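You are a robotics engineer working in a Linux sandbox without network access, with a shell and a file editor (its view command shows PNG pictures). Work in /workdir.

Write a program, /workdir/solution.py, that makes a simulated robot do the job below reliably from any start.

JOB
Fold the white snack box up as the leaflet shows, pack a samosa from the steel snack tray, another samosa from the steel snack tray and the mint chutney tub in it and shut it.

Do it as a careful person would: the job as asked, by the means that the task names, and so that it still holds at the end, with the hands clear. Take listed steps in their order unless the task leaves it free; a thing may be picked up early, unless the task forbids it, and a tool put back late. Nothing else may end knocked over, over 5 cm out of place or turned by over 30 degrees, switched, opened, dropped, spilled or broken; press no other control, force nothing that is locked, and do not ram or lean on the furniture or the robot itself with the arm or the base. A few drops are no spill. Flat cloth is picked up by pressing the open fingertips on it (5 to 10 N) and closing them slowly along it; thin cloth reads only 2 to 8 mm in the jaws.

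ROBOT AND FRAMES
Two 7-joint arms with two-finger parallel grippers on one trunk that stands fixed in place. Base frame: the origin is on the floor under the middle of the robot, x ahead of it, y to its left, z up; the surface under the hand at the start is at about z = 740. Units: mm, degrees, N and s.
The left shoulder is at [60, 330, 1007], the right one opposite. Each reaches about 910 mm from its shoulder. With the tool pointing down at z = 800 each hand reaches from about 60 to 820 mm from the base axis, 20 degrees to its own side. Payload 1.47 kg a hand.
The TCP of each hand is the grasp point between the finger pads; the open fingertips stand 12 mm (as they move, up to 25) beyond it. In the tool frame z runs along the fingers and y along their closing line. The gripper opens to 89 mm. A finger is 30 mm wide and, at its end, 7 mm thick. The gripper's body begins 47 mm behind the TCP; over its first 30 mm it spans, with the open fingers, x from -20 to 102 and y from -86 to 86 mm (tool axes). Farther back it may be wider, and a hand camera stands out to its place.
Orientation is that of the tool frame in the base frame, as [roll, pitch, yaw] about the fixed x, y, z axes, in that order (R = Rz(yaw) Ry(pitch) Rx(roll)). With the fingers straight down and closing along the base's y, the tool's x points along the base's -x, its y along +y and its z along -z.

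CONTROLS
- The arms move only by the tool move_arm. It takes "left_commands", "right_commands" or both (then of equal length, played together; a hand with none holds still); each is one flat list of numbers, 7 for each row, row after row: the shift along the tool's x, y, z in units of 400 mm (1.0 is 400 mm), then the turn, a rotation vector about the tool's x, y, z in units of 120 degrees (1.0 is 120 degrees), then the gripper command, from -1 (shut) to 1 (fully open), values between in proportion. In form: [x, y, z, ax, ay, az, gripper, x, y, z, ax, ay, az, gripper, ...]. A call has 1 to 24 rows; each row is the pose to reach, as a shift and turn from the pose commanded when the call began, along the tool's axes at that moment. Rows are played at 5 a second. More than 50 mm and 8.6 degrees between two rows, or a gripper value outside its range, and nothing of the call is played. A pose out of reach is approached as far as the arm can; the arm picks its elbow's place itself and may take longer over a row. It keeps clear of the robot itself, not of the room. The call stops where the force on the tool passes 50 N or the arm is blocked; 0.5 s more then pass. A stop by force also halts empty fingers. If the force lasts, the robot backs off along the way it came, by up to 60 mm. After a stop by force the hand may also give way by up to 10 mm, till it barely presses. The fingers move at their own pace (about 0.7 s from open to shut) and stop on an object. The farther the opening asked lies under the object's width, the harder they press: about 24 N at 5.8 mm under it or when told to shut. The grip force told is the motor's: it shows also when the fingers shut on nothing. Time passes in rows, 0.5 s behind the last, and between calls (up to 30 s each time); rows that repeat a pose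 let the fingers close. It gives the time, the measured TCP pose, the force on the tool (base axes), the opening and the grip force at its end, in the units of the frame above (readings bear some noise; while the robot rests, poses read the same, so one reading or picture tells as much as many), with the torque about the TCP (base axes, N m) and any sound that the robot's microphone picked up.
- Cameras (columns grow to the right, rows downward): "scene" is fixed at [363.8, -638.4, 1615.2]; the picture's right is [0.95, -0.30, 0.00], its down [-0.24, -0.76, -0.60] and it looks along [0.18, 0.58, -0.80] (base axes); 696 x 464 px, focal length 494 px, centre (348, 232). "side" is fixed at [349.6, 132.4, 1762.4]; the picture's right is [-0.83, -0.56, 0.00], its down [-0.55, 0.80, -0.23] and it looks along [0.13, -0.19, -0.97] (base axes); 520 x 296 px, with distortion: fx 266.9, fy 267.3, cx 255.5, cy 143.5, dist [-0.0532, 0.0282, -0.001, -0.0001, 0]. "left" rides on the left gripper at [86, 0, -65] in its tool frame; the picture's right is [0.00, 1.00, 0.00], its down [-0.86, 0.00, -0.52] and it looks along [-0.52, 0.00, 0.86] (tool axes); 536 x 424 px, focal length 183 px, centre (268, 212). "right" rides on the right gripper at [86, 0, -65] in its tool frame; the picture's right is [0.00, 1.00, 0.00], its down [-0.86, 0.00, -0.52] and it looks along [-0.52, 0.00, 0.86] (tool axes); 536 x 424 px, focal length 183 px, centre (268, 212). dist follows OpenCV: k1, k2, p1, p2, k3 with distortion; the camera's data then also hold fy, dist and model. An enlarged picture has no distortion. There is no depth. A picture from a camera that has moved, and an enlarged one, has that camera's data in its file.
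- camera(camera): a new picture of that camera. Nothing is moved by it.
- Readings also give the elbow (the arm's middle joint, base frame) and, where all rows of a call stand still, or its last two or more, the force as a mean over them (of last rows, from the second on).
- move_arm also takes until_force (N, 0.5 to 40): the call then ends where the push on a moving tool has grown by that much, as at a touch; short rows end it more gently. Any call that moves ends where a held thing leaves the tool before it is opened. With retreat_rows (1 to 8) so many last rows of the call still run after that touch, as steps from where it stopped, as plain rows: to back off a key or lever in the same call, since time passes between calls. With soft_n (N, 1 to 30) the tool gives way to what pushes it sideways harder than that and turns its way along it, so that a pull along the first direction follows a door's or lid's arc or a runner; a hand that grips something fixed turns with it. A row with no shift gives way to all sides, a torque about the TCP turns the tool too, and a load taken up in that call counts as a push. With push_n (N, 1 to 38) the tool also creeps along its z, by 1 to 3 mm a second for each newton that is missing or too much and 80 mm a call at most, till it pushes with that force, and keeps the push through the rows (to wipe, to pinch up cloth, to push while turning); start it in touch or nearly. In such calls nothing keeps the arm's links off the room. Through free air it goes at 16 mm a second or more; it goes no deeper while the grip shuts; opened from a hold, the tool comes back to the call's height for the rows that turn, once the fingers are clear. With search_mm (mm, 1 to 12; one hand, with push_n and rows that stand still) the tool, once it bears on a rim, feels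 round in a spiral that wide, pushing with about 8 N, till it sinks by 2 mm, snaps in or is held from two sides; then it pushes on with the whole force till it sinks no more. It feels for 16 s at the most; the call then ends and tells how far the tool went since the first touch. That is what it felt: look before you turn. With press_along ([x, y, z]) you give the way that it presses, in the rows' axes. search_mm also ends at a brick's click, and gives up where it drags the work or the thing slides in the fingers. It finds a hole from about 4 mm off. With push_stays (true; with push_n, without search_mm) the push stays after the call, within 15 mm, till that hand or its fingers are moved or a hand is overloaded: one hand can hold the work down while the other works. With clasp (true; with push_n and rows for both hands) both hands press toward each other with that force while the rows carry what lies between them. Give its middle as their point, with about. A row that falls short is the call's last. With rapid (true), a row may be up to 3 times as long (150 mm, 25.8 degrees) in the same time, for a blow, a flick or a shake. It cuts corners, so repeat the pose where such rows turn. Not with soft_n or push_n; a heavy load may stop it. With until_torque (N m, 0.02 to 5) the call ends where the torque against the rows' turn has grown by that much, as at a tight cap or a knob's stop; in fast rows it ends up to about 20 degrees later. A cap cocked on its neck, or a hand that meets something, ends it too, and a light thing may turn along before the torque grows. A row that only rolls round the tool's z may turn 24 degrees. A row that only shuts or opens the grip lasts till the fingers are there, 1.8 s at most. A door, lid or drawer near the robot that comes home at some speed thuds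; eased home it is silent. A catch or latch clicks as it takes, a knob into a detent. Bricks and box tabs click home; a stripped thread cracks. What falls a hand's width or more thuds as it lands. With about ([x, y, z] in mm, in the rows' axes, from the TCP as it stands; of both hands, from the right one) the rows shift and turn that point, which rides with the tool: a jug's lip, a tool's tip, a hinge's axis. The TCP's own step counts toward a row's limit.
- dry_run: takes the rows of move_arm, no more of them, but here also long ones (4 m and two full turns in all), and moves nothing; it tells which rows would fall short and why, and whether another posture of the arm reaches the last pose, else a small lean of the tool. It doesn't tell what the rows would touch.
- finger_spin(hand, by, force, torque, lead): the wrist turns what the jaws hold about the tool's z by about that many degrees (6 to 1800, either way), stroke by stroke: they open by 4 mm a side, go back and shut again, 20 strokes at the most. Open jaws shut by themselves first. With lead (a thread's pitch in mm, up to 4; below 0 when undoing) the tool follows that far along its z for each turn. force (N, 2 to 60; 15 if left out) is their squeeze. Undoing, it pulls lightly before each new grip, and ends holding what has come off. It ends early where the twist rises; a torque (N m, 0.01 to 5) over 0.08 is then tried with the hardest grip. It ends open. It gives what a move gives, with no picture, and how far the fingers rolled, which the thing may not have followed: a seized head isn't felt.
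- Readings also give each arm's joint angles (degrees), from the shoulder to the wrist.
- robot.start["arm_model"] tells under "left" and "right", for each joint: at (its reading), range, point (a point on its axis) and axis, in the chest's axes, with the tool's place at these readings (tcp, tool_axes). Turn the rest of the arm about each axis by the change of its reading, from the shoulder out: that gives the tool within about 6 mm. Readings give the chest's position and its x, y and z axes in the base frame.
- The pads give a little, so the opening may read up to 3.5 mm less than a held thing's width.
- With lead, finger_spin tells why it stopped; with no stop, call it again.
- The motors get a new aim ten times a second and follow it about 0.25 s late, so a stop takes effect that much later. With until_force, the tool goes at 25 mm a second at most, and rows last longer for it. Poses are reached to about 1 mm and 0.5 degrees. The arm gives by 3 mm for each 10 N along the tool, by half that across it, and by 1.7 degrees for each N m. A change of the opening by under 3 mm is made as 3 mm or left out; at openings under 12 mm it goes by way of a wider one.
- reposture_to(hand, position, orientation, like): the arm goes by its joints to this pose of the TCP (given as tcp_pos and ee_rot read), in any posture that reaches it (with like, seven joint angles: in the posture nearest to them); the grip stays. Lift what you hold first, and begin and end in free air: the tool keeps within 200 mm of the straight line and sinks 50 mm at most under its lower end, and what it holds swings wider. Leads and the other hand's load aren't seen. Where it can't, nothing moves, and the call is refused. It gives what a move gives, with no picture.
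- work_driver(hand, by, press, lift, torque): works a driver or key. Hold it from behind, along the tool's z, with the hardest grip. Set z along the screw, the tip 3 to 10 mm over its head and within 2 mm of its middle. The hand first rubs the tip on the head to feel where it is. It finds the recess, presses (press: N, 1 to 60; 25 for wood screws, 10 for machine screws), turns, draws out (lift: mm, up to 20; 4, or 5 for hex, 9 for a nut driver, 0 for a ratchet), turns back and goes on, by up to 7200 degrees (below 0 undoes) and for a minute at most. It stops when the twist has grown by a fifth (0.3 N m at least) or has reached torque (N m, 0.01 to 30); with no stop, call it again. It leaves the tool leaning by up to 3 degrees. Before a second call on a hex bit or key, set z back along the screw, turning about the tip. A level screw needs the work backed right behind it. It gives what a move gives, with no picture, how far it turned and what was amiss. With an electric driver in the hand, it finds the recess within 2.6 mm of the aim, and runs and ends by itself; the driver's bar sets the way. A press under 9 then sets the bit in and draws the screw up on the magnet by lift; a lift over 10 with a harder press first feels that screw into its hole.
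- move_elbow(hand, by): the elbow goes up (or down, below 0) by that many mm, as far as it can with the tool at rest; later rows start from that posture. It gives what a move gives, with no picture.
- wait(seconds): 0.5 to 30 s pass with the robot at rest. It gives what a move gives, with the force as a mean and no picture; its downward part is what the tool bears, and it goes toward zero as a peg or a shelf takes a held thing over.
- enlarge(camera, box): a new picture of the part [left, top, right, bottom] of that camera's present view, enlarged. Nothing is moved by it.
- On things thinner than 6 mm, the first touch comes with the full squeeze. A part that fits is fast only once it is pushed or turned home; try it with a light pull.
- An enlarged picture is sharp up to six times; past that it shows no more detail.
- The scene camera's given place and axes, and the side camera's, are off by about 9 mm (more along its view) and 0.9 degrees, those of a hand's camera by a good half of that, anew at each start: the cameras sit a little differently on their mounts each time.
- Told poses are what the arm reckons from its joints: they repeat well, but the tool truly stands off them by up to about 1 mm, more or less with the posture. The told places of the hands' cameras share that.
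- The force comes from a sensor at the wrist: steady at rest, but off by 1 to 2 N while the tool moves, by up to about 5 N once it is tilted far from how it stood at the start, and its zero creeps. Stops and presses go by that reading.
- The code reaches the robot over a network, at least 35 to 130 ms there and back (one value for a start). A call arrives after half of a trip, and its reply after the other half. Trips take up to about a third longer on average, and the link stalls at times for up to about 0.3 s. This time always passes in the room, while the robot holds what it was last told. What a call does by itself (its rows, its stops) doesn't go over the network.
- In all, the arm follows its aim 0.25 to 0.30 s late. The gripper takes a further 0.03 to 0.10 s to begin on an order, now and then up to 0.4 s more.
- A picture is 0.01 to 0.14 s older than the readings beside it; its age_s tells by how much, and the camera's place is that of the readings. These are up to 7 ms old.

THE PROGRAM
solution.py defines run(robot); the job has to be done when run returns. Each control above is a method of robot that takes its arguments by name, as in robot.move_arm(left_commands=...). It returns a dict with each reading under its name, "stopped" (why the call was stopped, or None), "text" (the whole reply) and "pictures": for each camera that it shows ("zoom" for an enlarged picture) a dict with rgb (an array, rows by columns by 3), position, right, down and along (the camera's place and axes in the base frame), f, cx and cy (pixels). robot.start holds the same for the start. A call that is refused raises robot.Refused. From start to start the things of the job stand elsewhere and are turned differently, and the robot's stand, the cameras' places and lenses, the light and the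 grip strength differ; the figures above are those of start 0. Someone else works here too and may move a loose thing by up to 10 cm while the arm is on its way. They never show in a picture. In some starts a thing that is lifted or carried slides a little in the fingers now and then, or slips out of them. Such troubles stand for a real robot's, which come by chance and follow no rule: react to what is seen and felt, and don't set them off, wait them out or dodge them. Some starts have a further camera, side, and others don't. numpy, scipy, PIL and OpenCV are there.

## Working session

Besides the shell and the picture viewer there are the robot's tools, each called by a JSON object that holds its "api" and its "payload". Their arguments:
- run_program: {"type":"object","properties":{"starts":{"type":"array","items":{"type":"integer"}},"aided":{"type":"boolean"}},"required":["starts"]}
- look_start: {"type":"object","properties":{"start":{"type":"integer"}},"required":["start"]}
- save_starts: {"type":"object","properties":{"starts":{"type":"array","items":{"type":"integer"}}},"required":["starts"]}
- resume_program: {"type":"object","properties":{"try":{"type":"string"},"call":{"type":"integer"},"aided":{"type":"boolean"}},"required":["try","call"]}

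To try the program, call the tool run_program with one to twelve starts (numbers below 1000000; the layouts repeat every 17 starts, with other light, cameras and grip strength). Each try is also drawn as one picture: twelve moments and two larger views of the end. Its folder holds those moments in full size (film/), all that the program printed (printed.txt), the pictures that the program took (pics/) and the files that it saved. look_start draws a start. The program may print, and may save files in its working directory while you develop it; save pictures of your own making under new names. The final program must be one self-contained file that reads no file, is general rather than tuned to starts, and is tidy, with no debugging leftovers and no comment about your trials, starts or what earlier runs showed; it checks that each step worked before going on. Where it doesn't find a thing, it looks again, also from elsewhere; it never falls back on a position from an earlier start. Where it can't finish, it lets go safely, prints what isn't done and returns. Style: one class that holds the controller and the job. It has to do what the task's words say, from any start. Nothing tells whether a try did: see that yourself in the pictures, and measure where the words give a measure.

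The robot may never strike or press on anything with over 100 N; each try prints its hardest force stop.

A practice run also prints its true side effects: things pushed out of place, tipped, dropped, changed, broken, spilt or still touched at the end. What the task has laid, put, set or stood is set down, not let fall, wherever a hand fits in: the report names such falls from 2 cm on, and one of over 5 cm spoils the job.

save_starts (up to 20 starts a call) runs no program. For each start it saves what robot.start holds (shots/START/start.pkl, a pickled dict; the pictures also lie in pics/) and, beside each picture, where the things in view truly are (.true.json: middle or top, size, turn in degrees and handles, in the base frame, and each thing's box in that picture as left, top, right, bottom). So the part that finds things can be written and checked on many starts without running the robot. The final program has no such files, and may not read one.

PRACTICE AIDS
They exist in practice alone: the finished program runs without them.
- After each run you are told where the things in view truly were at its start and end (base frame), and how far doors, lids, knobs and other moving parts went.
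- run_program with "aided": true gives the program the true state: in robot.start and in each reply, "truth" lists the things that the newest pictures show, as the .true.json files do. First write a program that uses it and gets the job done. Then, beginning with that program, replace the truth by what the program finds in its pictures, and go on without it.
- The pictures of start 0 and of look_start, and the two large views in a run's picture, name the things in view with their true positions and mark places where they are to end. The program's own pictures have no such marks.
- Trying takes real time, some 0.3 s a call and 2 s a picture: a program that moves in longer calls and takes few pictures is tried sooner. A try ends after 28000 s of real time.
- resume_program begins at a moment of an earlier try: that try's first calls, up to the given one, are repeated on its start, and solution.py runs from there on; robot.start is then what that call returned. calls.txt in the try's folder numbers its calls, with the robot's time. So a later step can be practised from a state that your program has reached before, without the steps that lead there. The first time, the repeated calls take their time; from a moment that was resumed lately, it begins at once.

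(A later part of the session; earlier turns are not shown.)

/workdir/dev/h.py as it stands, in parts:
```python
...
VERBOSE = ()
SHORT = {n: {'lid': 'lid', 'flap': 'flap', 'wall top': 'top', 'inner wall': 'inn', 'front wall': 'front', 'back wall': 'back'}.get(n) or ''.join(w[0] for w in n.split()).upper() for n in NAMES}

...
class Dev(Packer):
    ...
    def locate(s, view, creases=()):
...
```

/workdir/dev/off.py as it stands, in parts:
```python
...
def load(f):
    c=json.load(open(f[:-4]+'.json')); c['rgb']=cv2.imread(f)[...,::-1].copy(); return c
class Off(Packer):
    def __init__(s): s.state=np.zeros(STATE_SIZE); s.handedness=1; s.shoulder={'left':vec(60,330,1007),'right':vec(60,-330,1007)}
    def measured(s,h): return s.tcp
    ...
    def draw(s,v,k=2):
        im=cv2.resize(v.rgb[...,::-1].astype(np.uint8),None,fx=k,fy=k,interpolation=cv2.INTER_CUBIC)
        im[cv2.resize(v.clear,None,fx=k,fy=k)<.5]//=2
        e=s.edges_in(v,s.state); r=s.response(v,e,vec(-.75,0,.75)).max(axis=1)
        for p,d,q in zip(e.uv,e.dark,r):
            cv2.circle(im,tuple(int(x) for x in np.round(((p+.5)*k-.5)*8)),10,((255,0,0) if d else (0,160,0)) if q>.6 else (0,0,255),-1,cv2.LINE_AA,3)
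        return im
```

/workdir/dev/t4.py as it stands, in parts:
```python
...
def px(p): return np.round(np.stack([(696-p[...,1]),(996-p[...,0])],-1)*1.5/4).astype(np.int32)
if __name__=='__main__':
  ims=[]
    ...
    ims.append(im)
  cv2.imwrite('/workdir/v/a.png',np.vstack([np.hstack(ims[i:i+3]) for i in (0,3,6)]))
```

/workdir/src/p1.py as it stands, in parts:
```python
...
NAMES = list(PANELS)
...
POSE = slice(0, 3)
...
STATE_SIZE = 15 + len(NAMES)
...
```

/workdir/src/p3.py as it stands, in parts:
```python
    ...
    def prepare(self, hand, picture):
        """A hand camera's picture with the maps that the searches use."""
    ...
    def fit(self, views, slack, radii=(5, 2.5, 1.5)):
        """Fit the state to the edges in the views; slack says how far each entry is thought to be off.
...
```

View /workdir/runs/069_start4/film.png

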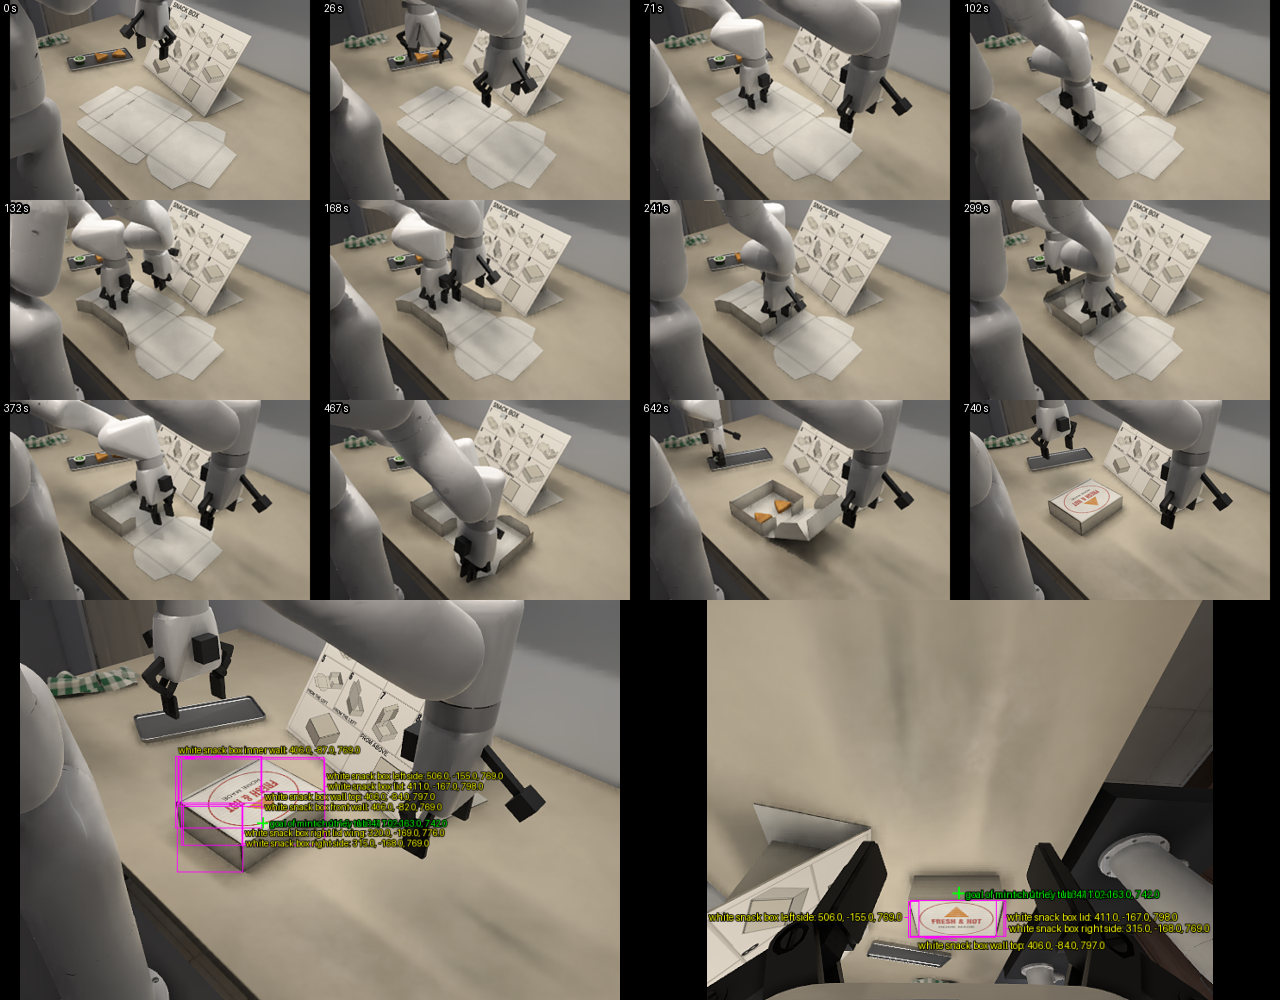

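```bash
cd /workdir && head -24 runs/069_start8/printed.txt; head -16 runs/069_start3/printed.txt; ls runs/069_start8 | head -60 | tr '\n' ' '; grep -n "" runs/069_start8/trace.txt | sed -n '18,52p' | cut -c1-230
```

```text
== sides call 17 t 26 ||  @407,-139,172
  #21 38s  [0.3 0.8 0.2]
  move by [ 16. -16.   8.] [16. 34. 42. 51. 35. 35. 15. 75. 55. 84.]
  #32 65s  [-0.5  0.1 -0.2]
  #37 77s  [ 0.3 -0.6 -0.1] NS:0(-0) NBE:0(+1) NFE:0(+1)
  #50 115s  [ 0.2 -0.7 -0.4] NS:90(+24) NBE:-28(+26) NFE:-28(+28)
  #52 118s  [-0.7 -1.  -0.3] FS:0(+0) FBE:0(-0) FFE:0(+1)
  #70 167s  [-0.9 -0.4 -0.2] FS:90(+21) FBE:-26(+118) FFE:-26(+26)
== back ears call 70 t 167 || NS:90 NBE:-28 NFE:-28 FS:90 FBE:-26 FFE:-26 @426,-159,180
  #72 170s  [-0.5 -0.6 -0.3] FBE:-26(-0)
  #80 189s  [ 0.  -0.8  0.1] FBE:88(+1)
  #82 191s  [ 0.  -1.   0.1] NBE:-28(-2)
  #90 210s  [ 0.4 -0.7  0. ] NBE:89(-1)
== front ears call 90 t 210 || NS:87 NBE:89 NFE:-28 FS:90 FBE:88 FFE:-26 @424,-159,179
  #94 216s  [-0.1 -0.8  0.2]
  #99 226s  [-0.3  0.4  0.2] FFE:-26(+0)
  #107 245s  [-0.3  0.6  0.2] FFE:89(-0)
  #109 247s  [-0.3  0.6  0.2] NFE:-28(+1)
  #117 267s  [-0.   0.8  0.2] NFE:89(-0)
== front wall call 117 t 267 || NS:89 NBE:89 NFE:89 FS:91 FBE:88 FFE:89 @423,-156,179
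  #119 269s  [-0.   0.8  0.2]
  #134 310s  [ 0.4 -1.   0.2] front:42(-1) inn:43(+5)
  #159 358s  [-0.1  2.2  0.1] front:90(+2) top:94(-5) inn:85(+6) FFE:90(-5)
== flap call 159 t 358 || front:90 top:94 inn:85 NS:90 NBE:89 NFE:90 FS:91 FBE:88 FFE:90 @424,-158,179
== sides call 17 t 27 ||  @382,-186,186
  #21 40s  [-0.4  0.9  0.2]
  move by [16.  0. -4.] [12. 15. 22. 27. 21.  8. 15. 57. 48. 65.]
  #32 65s  [-0.2  0.5  0.3]
  #37 77s  [ 0.  -0.8  0.2] NS:0(-0) NBE:0(-0) NFE:0(+1)
  #50 116s  [ 0.9 -0.4  0.1] NS:90(+23) NBE:-28(+29) NFE:-29(+28)
  #52 118s  [-0.1 -1.1  0.3] FS:0(+0) FBE:0(-0) FFE:0(+0)
  #70 169s  [-0.8 -0.3  0.7] FS:90(+24) FBE:-25(+23) FFE:-25(+24)
== back ears call 70 t 169 || NS:90 NBE:-28 NFE:-28 FS:90 FBE:-25 FFE:-25 @399,-190,183
  #72 172s  [ 0.1 -0.6  0.6] FBE:-25(+0)
  #80 192s  [-0.1 -0.2  0.4] FBE:89(-0)
  #82 194s  [-0.1 -0.4  0.4] NBE:-28(-0)
  #90 214s  [0.  0.1 0.3] NBE:89(-1)
== front ears call 90 t 214 || NS:88 NBE:89 NFE:-28 FS:90 FBE:89 FFE:-25 @398,-190,183
  #94 220s  [-0.3 -0.6  0.5]
  #99 230s  [-0.8  0.6  0.5] FFE:-25(+0)
calls.txt ck_back_ears.pkl ck_back_wall.pkl ck_far_wing.pkl ck_flap.pkl ck_front_ears.pkl ck_front_wall.pkl ck_near_wing.pkl ck_packing.pkl ck_sides.pkl film film.png pics printed.txt solution.py trace.txt v0007.pkl v0008.pkl v0010.pkl v0011.pkl v0013.pkl v0014.pkl v0016.pkl v0017.pkl v0021.pkl v0032.pkl v0037.pkl v0050.pkl v0052.pkl v0070.pkl v0072.pkl v0080.pkl v0082.pkl v0090.pkl v0094.pkl v0099.pkl v0107.pkl v0109.pkl v0117.pkl v0119.pkl v0134.pkl v0159.pkl v0163.pkl v0168.pkl v0181.pkl v0183.pkl v0196.pkl v0198.pkl v0211.pkl v0215.pkl v0220.pkl v0236.pkl v0240.pkl v0243.pkl v0245.pkl v0247.pkl v0255.pkl v0260.pkl v0262.pkl v0264.pkl 18:18 31s get_ready>park>hover move_arm | r [  0.5 341.1 178.9] F[-0.2 -0.1  0.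 ] w88.9/0 j[-14.  78.] ||  @407,-139,172
19:19 35s get_ready>inspect>hover move_arm | l [   1.8 -105.4  156.9] F[ 0.1 -0.3 -0.2] w88.9/0 j[-1. 23.] ||  @407,-139,172
20:20 38s get_ready>inspect>hover move_arm | l [   0.8 -100.5  137.3] F[ 0.  -0.1  0. ] w88.9/0 j[ -9. 126.] ||  @407,-139,172
21:21 0s get_ready>inspect>photograph camera
22:22 45s get_ready>drag>travel move_arm | l [   0.7 -132.4    5.2] F[ 0.1  0.1 -0.2] w0.0/20 j[-2. 32.] ||  @407,-139,172
23:23 49s get_ready>drag>travel move_arm | r [  6.8 199.4   5.4] F[ 0.2 -0.2  0.2] w0.0/23 j[-17.  11.] ||  @407,-139,172
24:24 51s get_ready>drag move_arm | l [   0.2 -132.3    2. ] F[ 1.8 -1.8  7.3] w0.0/22 j[-2. 32.] | r [  6.5 199.4   1.6] F[3.7 0.9 9.1] w0.0/22 j[-17.  11.] ||  @408,-139,172
25:25 54s get_ready>drag move_arm | l [  -1.5 -113.4    2.2] F[ 0.1 -4.1  8.9] w0.0/22 j[-4. 45.] | r [-54.2 213.2   1.8] F[ 4.1 -0.2  9.7] w0.0/22 j[-17. -10.] ||  @425,-157,180
26:26 55s get_ready>drag>rise move_arm | l [   1.5 -128.    94.6] F[ 0.3 -0.2 -0.4] w0.0/20 j[-4. 46.] | r [ -8.4 202.7   1.8] F[ 3.4 -0.4  8.6] w0.0/22 j[-17. -10.] ||  @425,-157,180
27:27 56s get_ready>drag>rise move_arm | l [   1.3 -127.9  101.3] F[ 0.   0.  -0.3] w0.0/21 j[-4. 46.] | r [ -8.4 202.7   1.8] F[ 3.7 -0.4  9.6] w0.0/22 j[-17. -10.] ||  @425,-157,180
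28:28 57s get_ready>drag>rise move_arm | r [ -7.8 203.2  97.4] F[ 0.2 -0.2 -0.1] w0.0/23 j[-17.  -3.] ||  @425,-157,180
29:29 58s get_ready>drag>rise move_arm | r [ -8.  202.2 101.7] F[ 0.4 -0.  -0.1] w0.0/22 j[-17.  -3.] ||  @425,-157,180
30:30 61s get_ready>park>hover move_arm | r [ -1.4 340.7 178.1] F[0.4 0.1 0.2] w88.5/0 j[-17.  68.] ||  @425,-157,180
31:31 65s get_ready>inspect>hover move_arm | l [  -0.4 -100.1  138. ] F[ 0.   0.  -0.4] w88.5/0 j[-13. 134.] ||  @425,-157,180
32:32 0s get_ready>inspect>photograph camera
33:33 69s get_ready>travel move_arm | l [ -0.5 -54.5  61.6] F[-0.1  0.1 -0.2] w46.0/0 j[-10. 135.] ||  @425,-157,180
34:34 72s get_ready move_arm | l [ -0.5 -54.9   4.8] F[ 0.   0.  -0.4] w46.0/0 j[ -9. 134.] ||  @425,-157,180
35:35 74s get_ready>press move_arm | l [ -2.3 -53.9   1.9] F[ 1.  -2.  23.5] w48.0/6 j[ -9. 134.] ||  @425,-158,180
36:36 77s fold>inspect>hover move_arm | l [ -2.4 -53.9   1.9] F[ 1.  -0.8 23.4] w48.4/6 j[ -9. 134.] | r [  1.  100.5 137.6] F[0.2 0.3 0.1] w88.5/0 j[  4. 100.] ||  @425,-158,180
37:37 0s fold>inspect>photograph camera
38:38 82s fold>pry>travel move_arm | l [ -1.6 -55.6   1.9] F[ 0.9 -1.  23.6] w48.4/6 j[ -9. 134.] | r [172.7   7.3   7. ] F[ 0.1  0.4 -0.1] w16.4/0 j[ 1. 25.] ||  @425,-158,180
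39:39 84s fold>pry move_arm | l [ -1.6 -55.6   1.9] F[ 1.  -1.  23.6] w48.4/6 j[ -9. 134.] | r [173.1   6.3   3.5] F[-0.   0.1  0.3] w16.4/0 j[ 1. 25.] ||  @425,-158,180 STOP stopped in row 6 (right hand): the force on the tool ch
40:40 86s fold>pry>press move_arm | l [ -1.6 -55.6   1.9] F[ 0.8 -1.  23.4] w48.4/6 j[ -9. 134.] | r [166.6   7.    3.4] F[ 4.8 -1.1  1.8] w16.4/0 j[ 1. 24.] ||  @425,-158,180
41:41 90s fold>pry move_arm | l [ -1.8 -55.6   1.9] F[ 0.8 -0.9 23.6] w48.4/6 j[ -9. 134.] | r [165.2   6.8  15.6] F[ 5.9  2.3 -0.6] w16.0/0 j[ 1. 25.] || NS:12 @426,-158,180
42:42 92s fold>pry move_arm | l [ -1.8 -55.6   1.9] F[ 0.5 -0.9 23.4] w48.4/7 j[ -9. 134.] | r [160.5   6.8  28.6] F[8.1 1.6 1.5] w16.0/0 j[ 1. 26.] || NS:26 @426,-158,180
43:43 94s fold>pry move_arm | l [ -1.9 -55.6   1.9] F[ 0.8 -0.9 23.5] w48.4/6 j[ -9. 134.] | r [170.3   4.8  13. ] F[ 0.1  0.2 -0.1] w16.4/0 j[ 2. 26.] || NS:7 @426,-158,180
44:44 95s fold move_arm | l [ -1.9 -55.6   1.9] F[ 0.8 -1.1 23.5] w48.4/7 j[ -9. 134.] | r [167.3  20.    4.6] F[0.2 0.3 0. ] w16.4/0 j[ 0. 23.] || NS:7 @426,-158,180
45:45 100s fold move_arm | l [ -3.7 -55.4   1.7] F[-0.6 -1.1 24.2] w48.4/6 j[ -9. 134.] | r [139.1  20.3  38.3] F[4.5 0.5 3.5] w16.0/0 j[ 2. 29.] || NS:58 @428,-158,180
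46:46 104s fold move_arm | l [ -3.6 -55.4   1.7] F[-0.6 -0.8 24. ] w48.4/6 j[ -9. 134.] | r [75.7 50.  19.1] F[12.8  1.2 12.3] w16.8/2 j[-1. 23.] || NS:151 NBE:-27 NFE:-27 @429,-158,181
47:47 109s fold>wait wait | l [ -3.8 -55.4   1.7] F[-0.9 -1.2 23.9] w48.4/6 j[ -9. 134.] | r [73.1 50.  16.3] F[5.6 0.6 3.3] w16.4/0 j[-2. 23.] || NS:157 NBE:-57 NFE:-57 @429,-158,181
48:48 111s fold move_arm | l [ -3.9 -55.3   1.7] F[-0.9 -1.1 24. ] w48.4/7 j[ -9. 134.] | r [138.9  49.6  66.9] F[ 0.1  0.3 -0.3] w16.4/0 j[ 0. 26.] || NS:90 NBE:-28 NFE:-28 @429,-158,181
49:49 115s fold>inspect>hover move_arm | l [ -3.8 -55.3   1.7] F[-0.9 -0.9 24.2] w48.4/6 j[ -9. 134.] | r [ -0.9  99.9 138.9] F[0.1 0.4 0. ] w88.9/0 j[  9. 100.] || NS:90 NBE:-28 NFE:-28 @429,-158,181
50:50 0s fold>inspect>photograph camera
51:51 118s fold>inspect>hover move_arm | l [ -0.6 -55.3   1.7] F[-0.7 -1.2 24.3] w48.4/6 j[ -9. 134.] | r [ -0.4 100.1 138.9] F[0.1 0.1 0.1] w88.9/0 j[ 8. 99.] || NS:90 NBE:-28 NFE:-28 @429,-158,181
52:52 0s fold>inspect>photograph camera
```

```bash
cd /workdir && cat > dev/rep.py <<'EOF'
from off import *
import pickle,os
SHORT = {n: {'lid': 'lid', 'flap': 'flap', 'wall top': 'top', 'inner wall': 'inn', 'front wall': 'front', 'back wall': 'back'}.get(n) or ''.join(w[0] for w in n.split()).upper() for n in NAMES}
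def get(f):
    d=pickle.load(open(f,'rb')); b=Off(); b.tcp=d['tcp']; b.state=d['state'].copy(); b.handedness=d['handedness']; b.tint=d['tint']
    return b,b.prepare(d['hand'],d['picture']),d
def F(k):
    r,n=k.split(':'); return f'/workdir/runs/{r}/v{int(n):04d}.pkl'
if __name__=='__main__':
    ims=[]
    mode=sys.argv[1]
    for k in sys.argv[3:]:
        b,v,d=get(F(k))
        if mode=='true':
            b.state=d['truth']; sl=np.zeros(STATE_SIZE); sl[POSE]=1,1,.5; print(k,b.fit([v],sl)[0])
        elif mode=='loc': print(b.locate(v,d.get('creases',())),(b.state-d['truth'])[:3+len(NAMES)].round())
        im=b.draw(v) if mode!='raw' else cv2.resize(v.rgb[...,::-1].astype(np.uint8),None,fx=2,fy=2,interpolation=cv2.INTER_CUBIC)
        cv2.putText(im,k,(5,20),0,.7,(0,255,255),2); ims.append(im)
    n=int(sys.argv[2])
    while len(ims)%n: ims.append(ims[0]*0)
    im=np.vstack([np.hstack(ims[i:i+n]) for i in range(0,len(ims),n)])
    if im.shape[1]>2200: im=cv2.resize(im,None,fx=2100/im.shape[1],fy=2100/im.shape[1],interpolation=cv2.INTER_AREA)
    cv2.imwrite('/workdir/v/a.png',im)
EOF
cd dev && python3 rep.py true 2 069_start8:50 069_start8:70 069_start8:168 069_start8:181
```

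```text
069_start8:50 0.89171974522293
069_start8:70 0.8742138364779874
069_start8:168 0.6790697674418604
069_start8:181 0.6194690265486725
```

View /workdir/v/a.png

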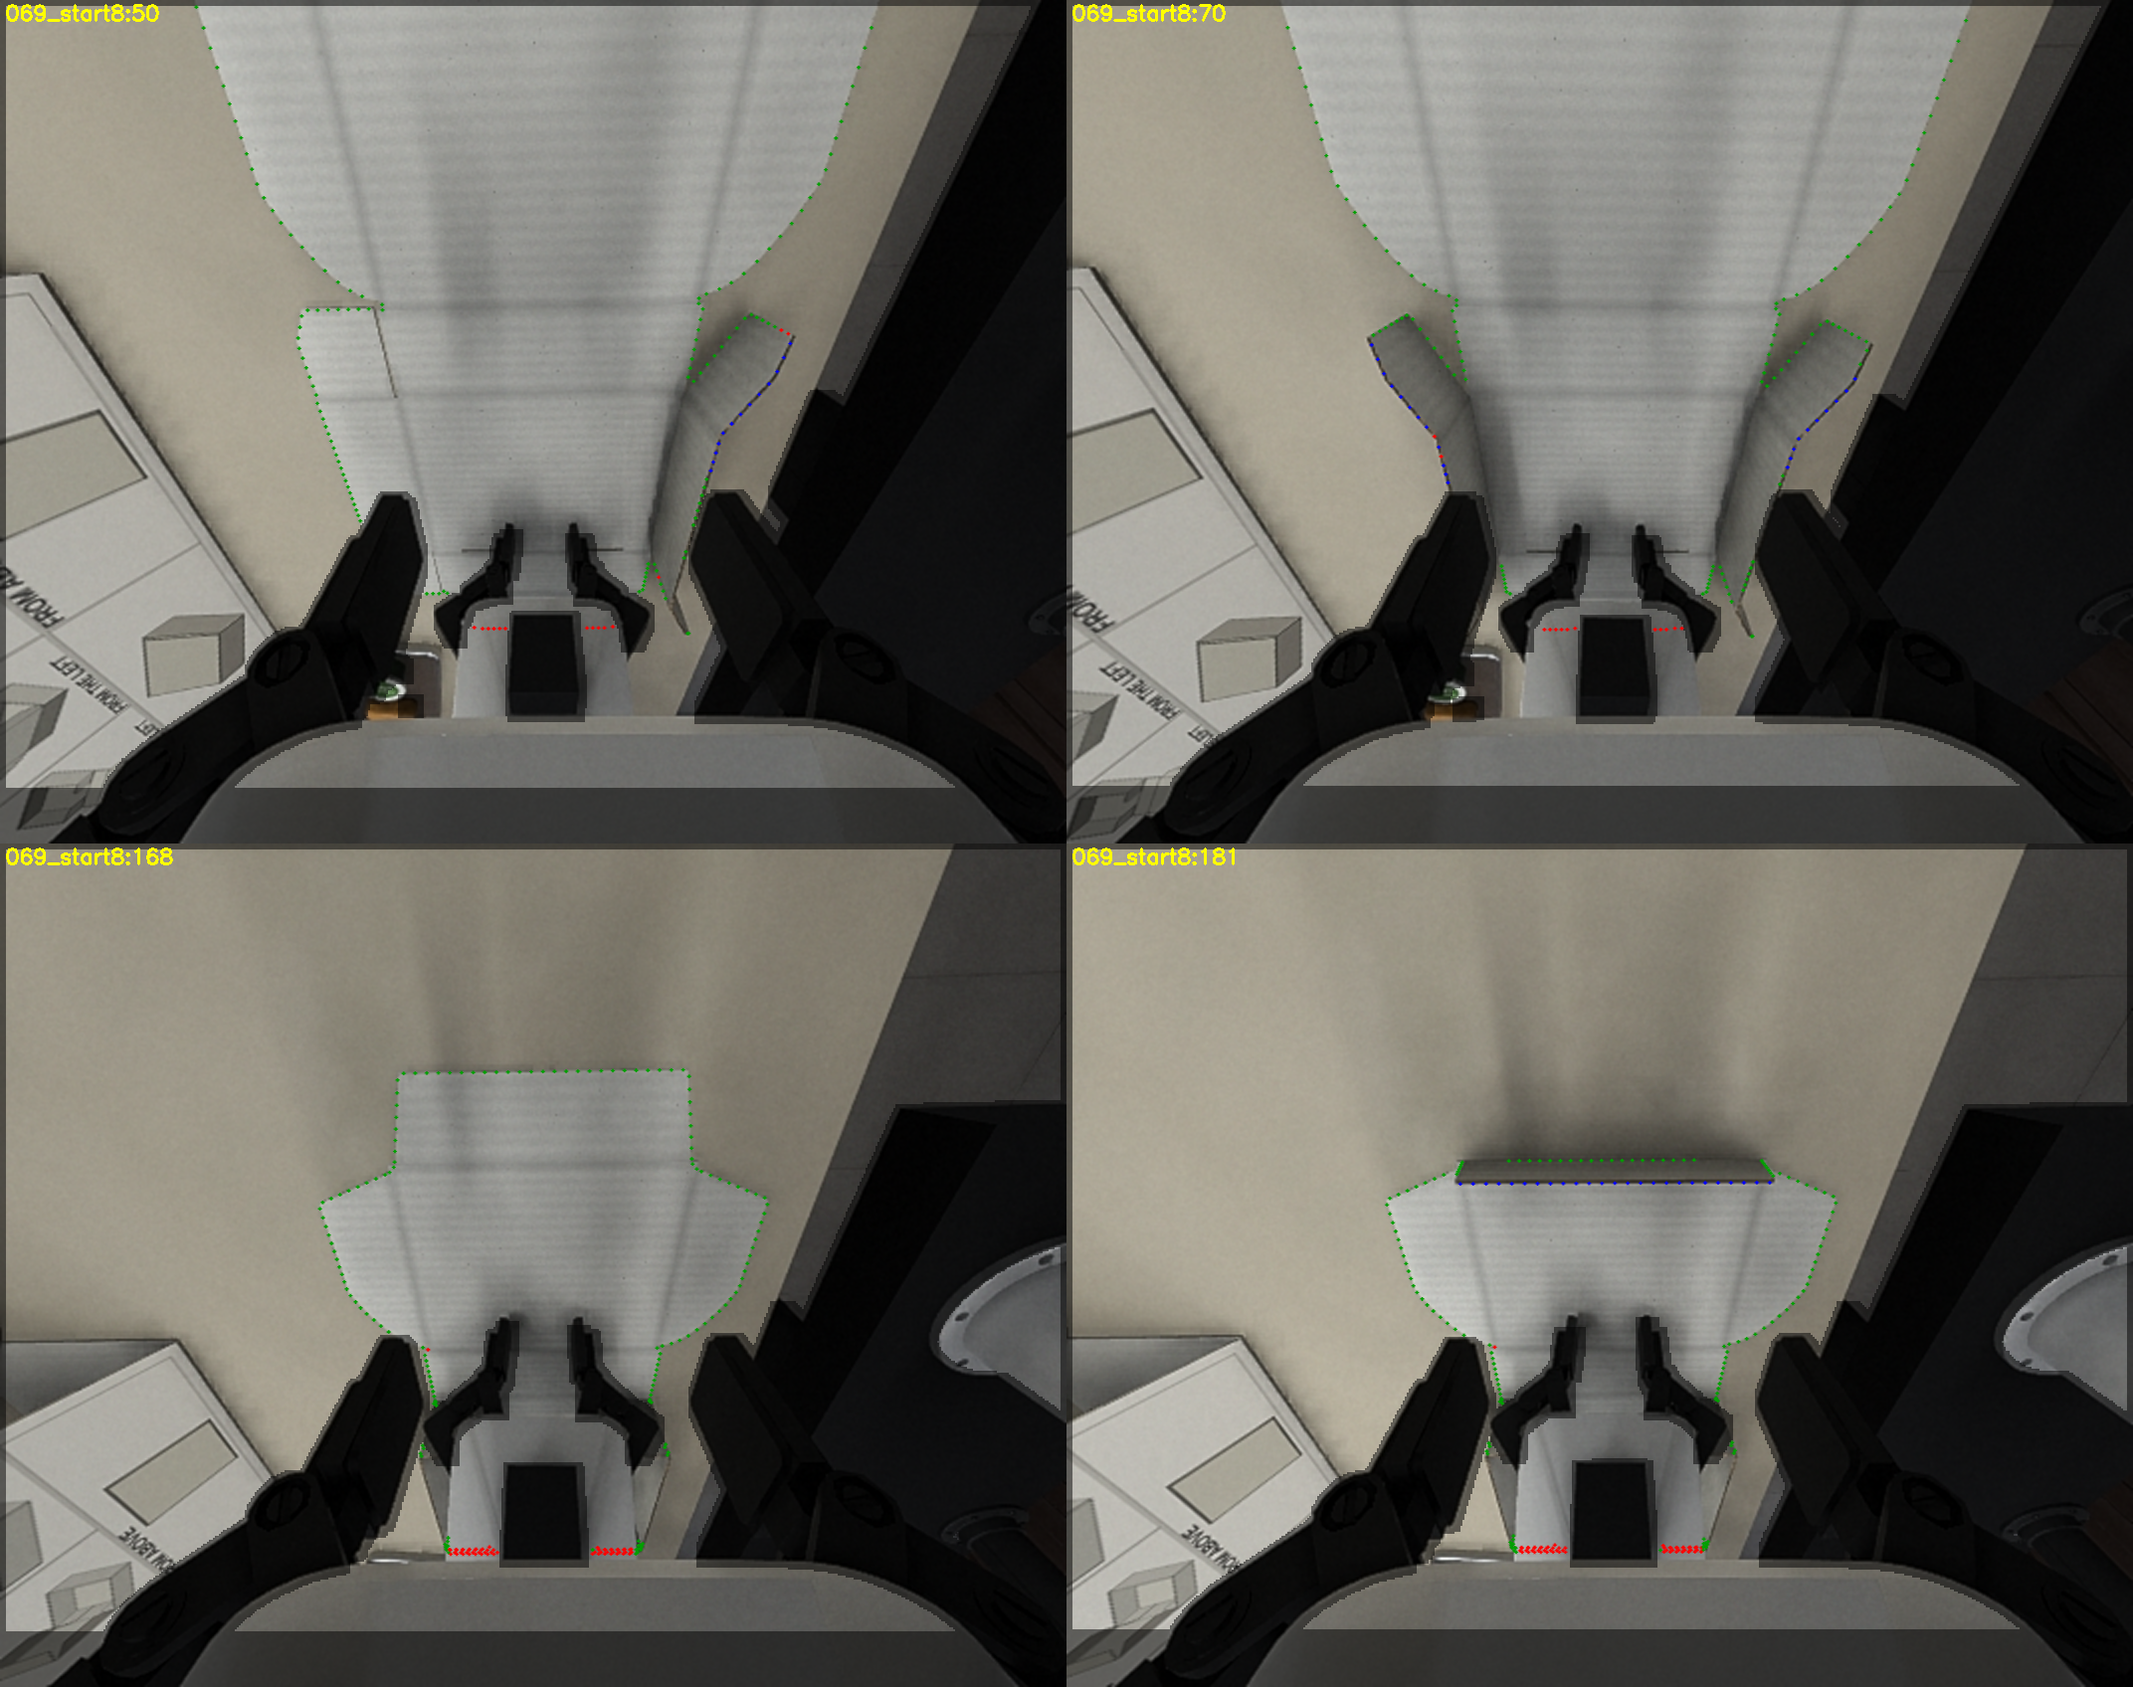

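```bash
cd /workdir/dev && ls ../runs/069_start8/v02[4-9]*.pkl | xargs -n1 basename | tr '\n' ' '; python3 rep.py true 2 069_start8:236 069_start8:255 069_start3:220 069_start8:278
```

```text
v0240.pkl v0243.pkl v0245.pkl v0247.pkl v0255.pkl v0260.pkl v0262.pkl v0264.pkl v0271.pkl v0276.pkl v0278.pkl v0280.pkl v0282.pkl v0284.pkl v0286.pkl v0288.pkl v0290.pkl v0292.pkl v0294.pkl v0296.pkl v0298.pkl 069_start8:236 0.6052631578947368
069_start8:255 0.5948275862068966
069_start3:220 0.7757009345794392
069_start8:278 0.8205128205128205
```

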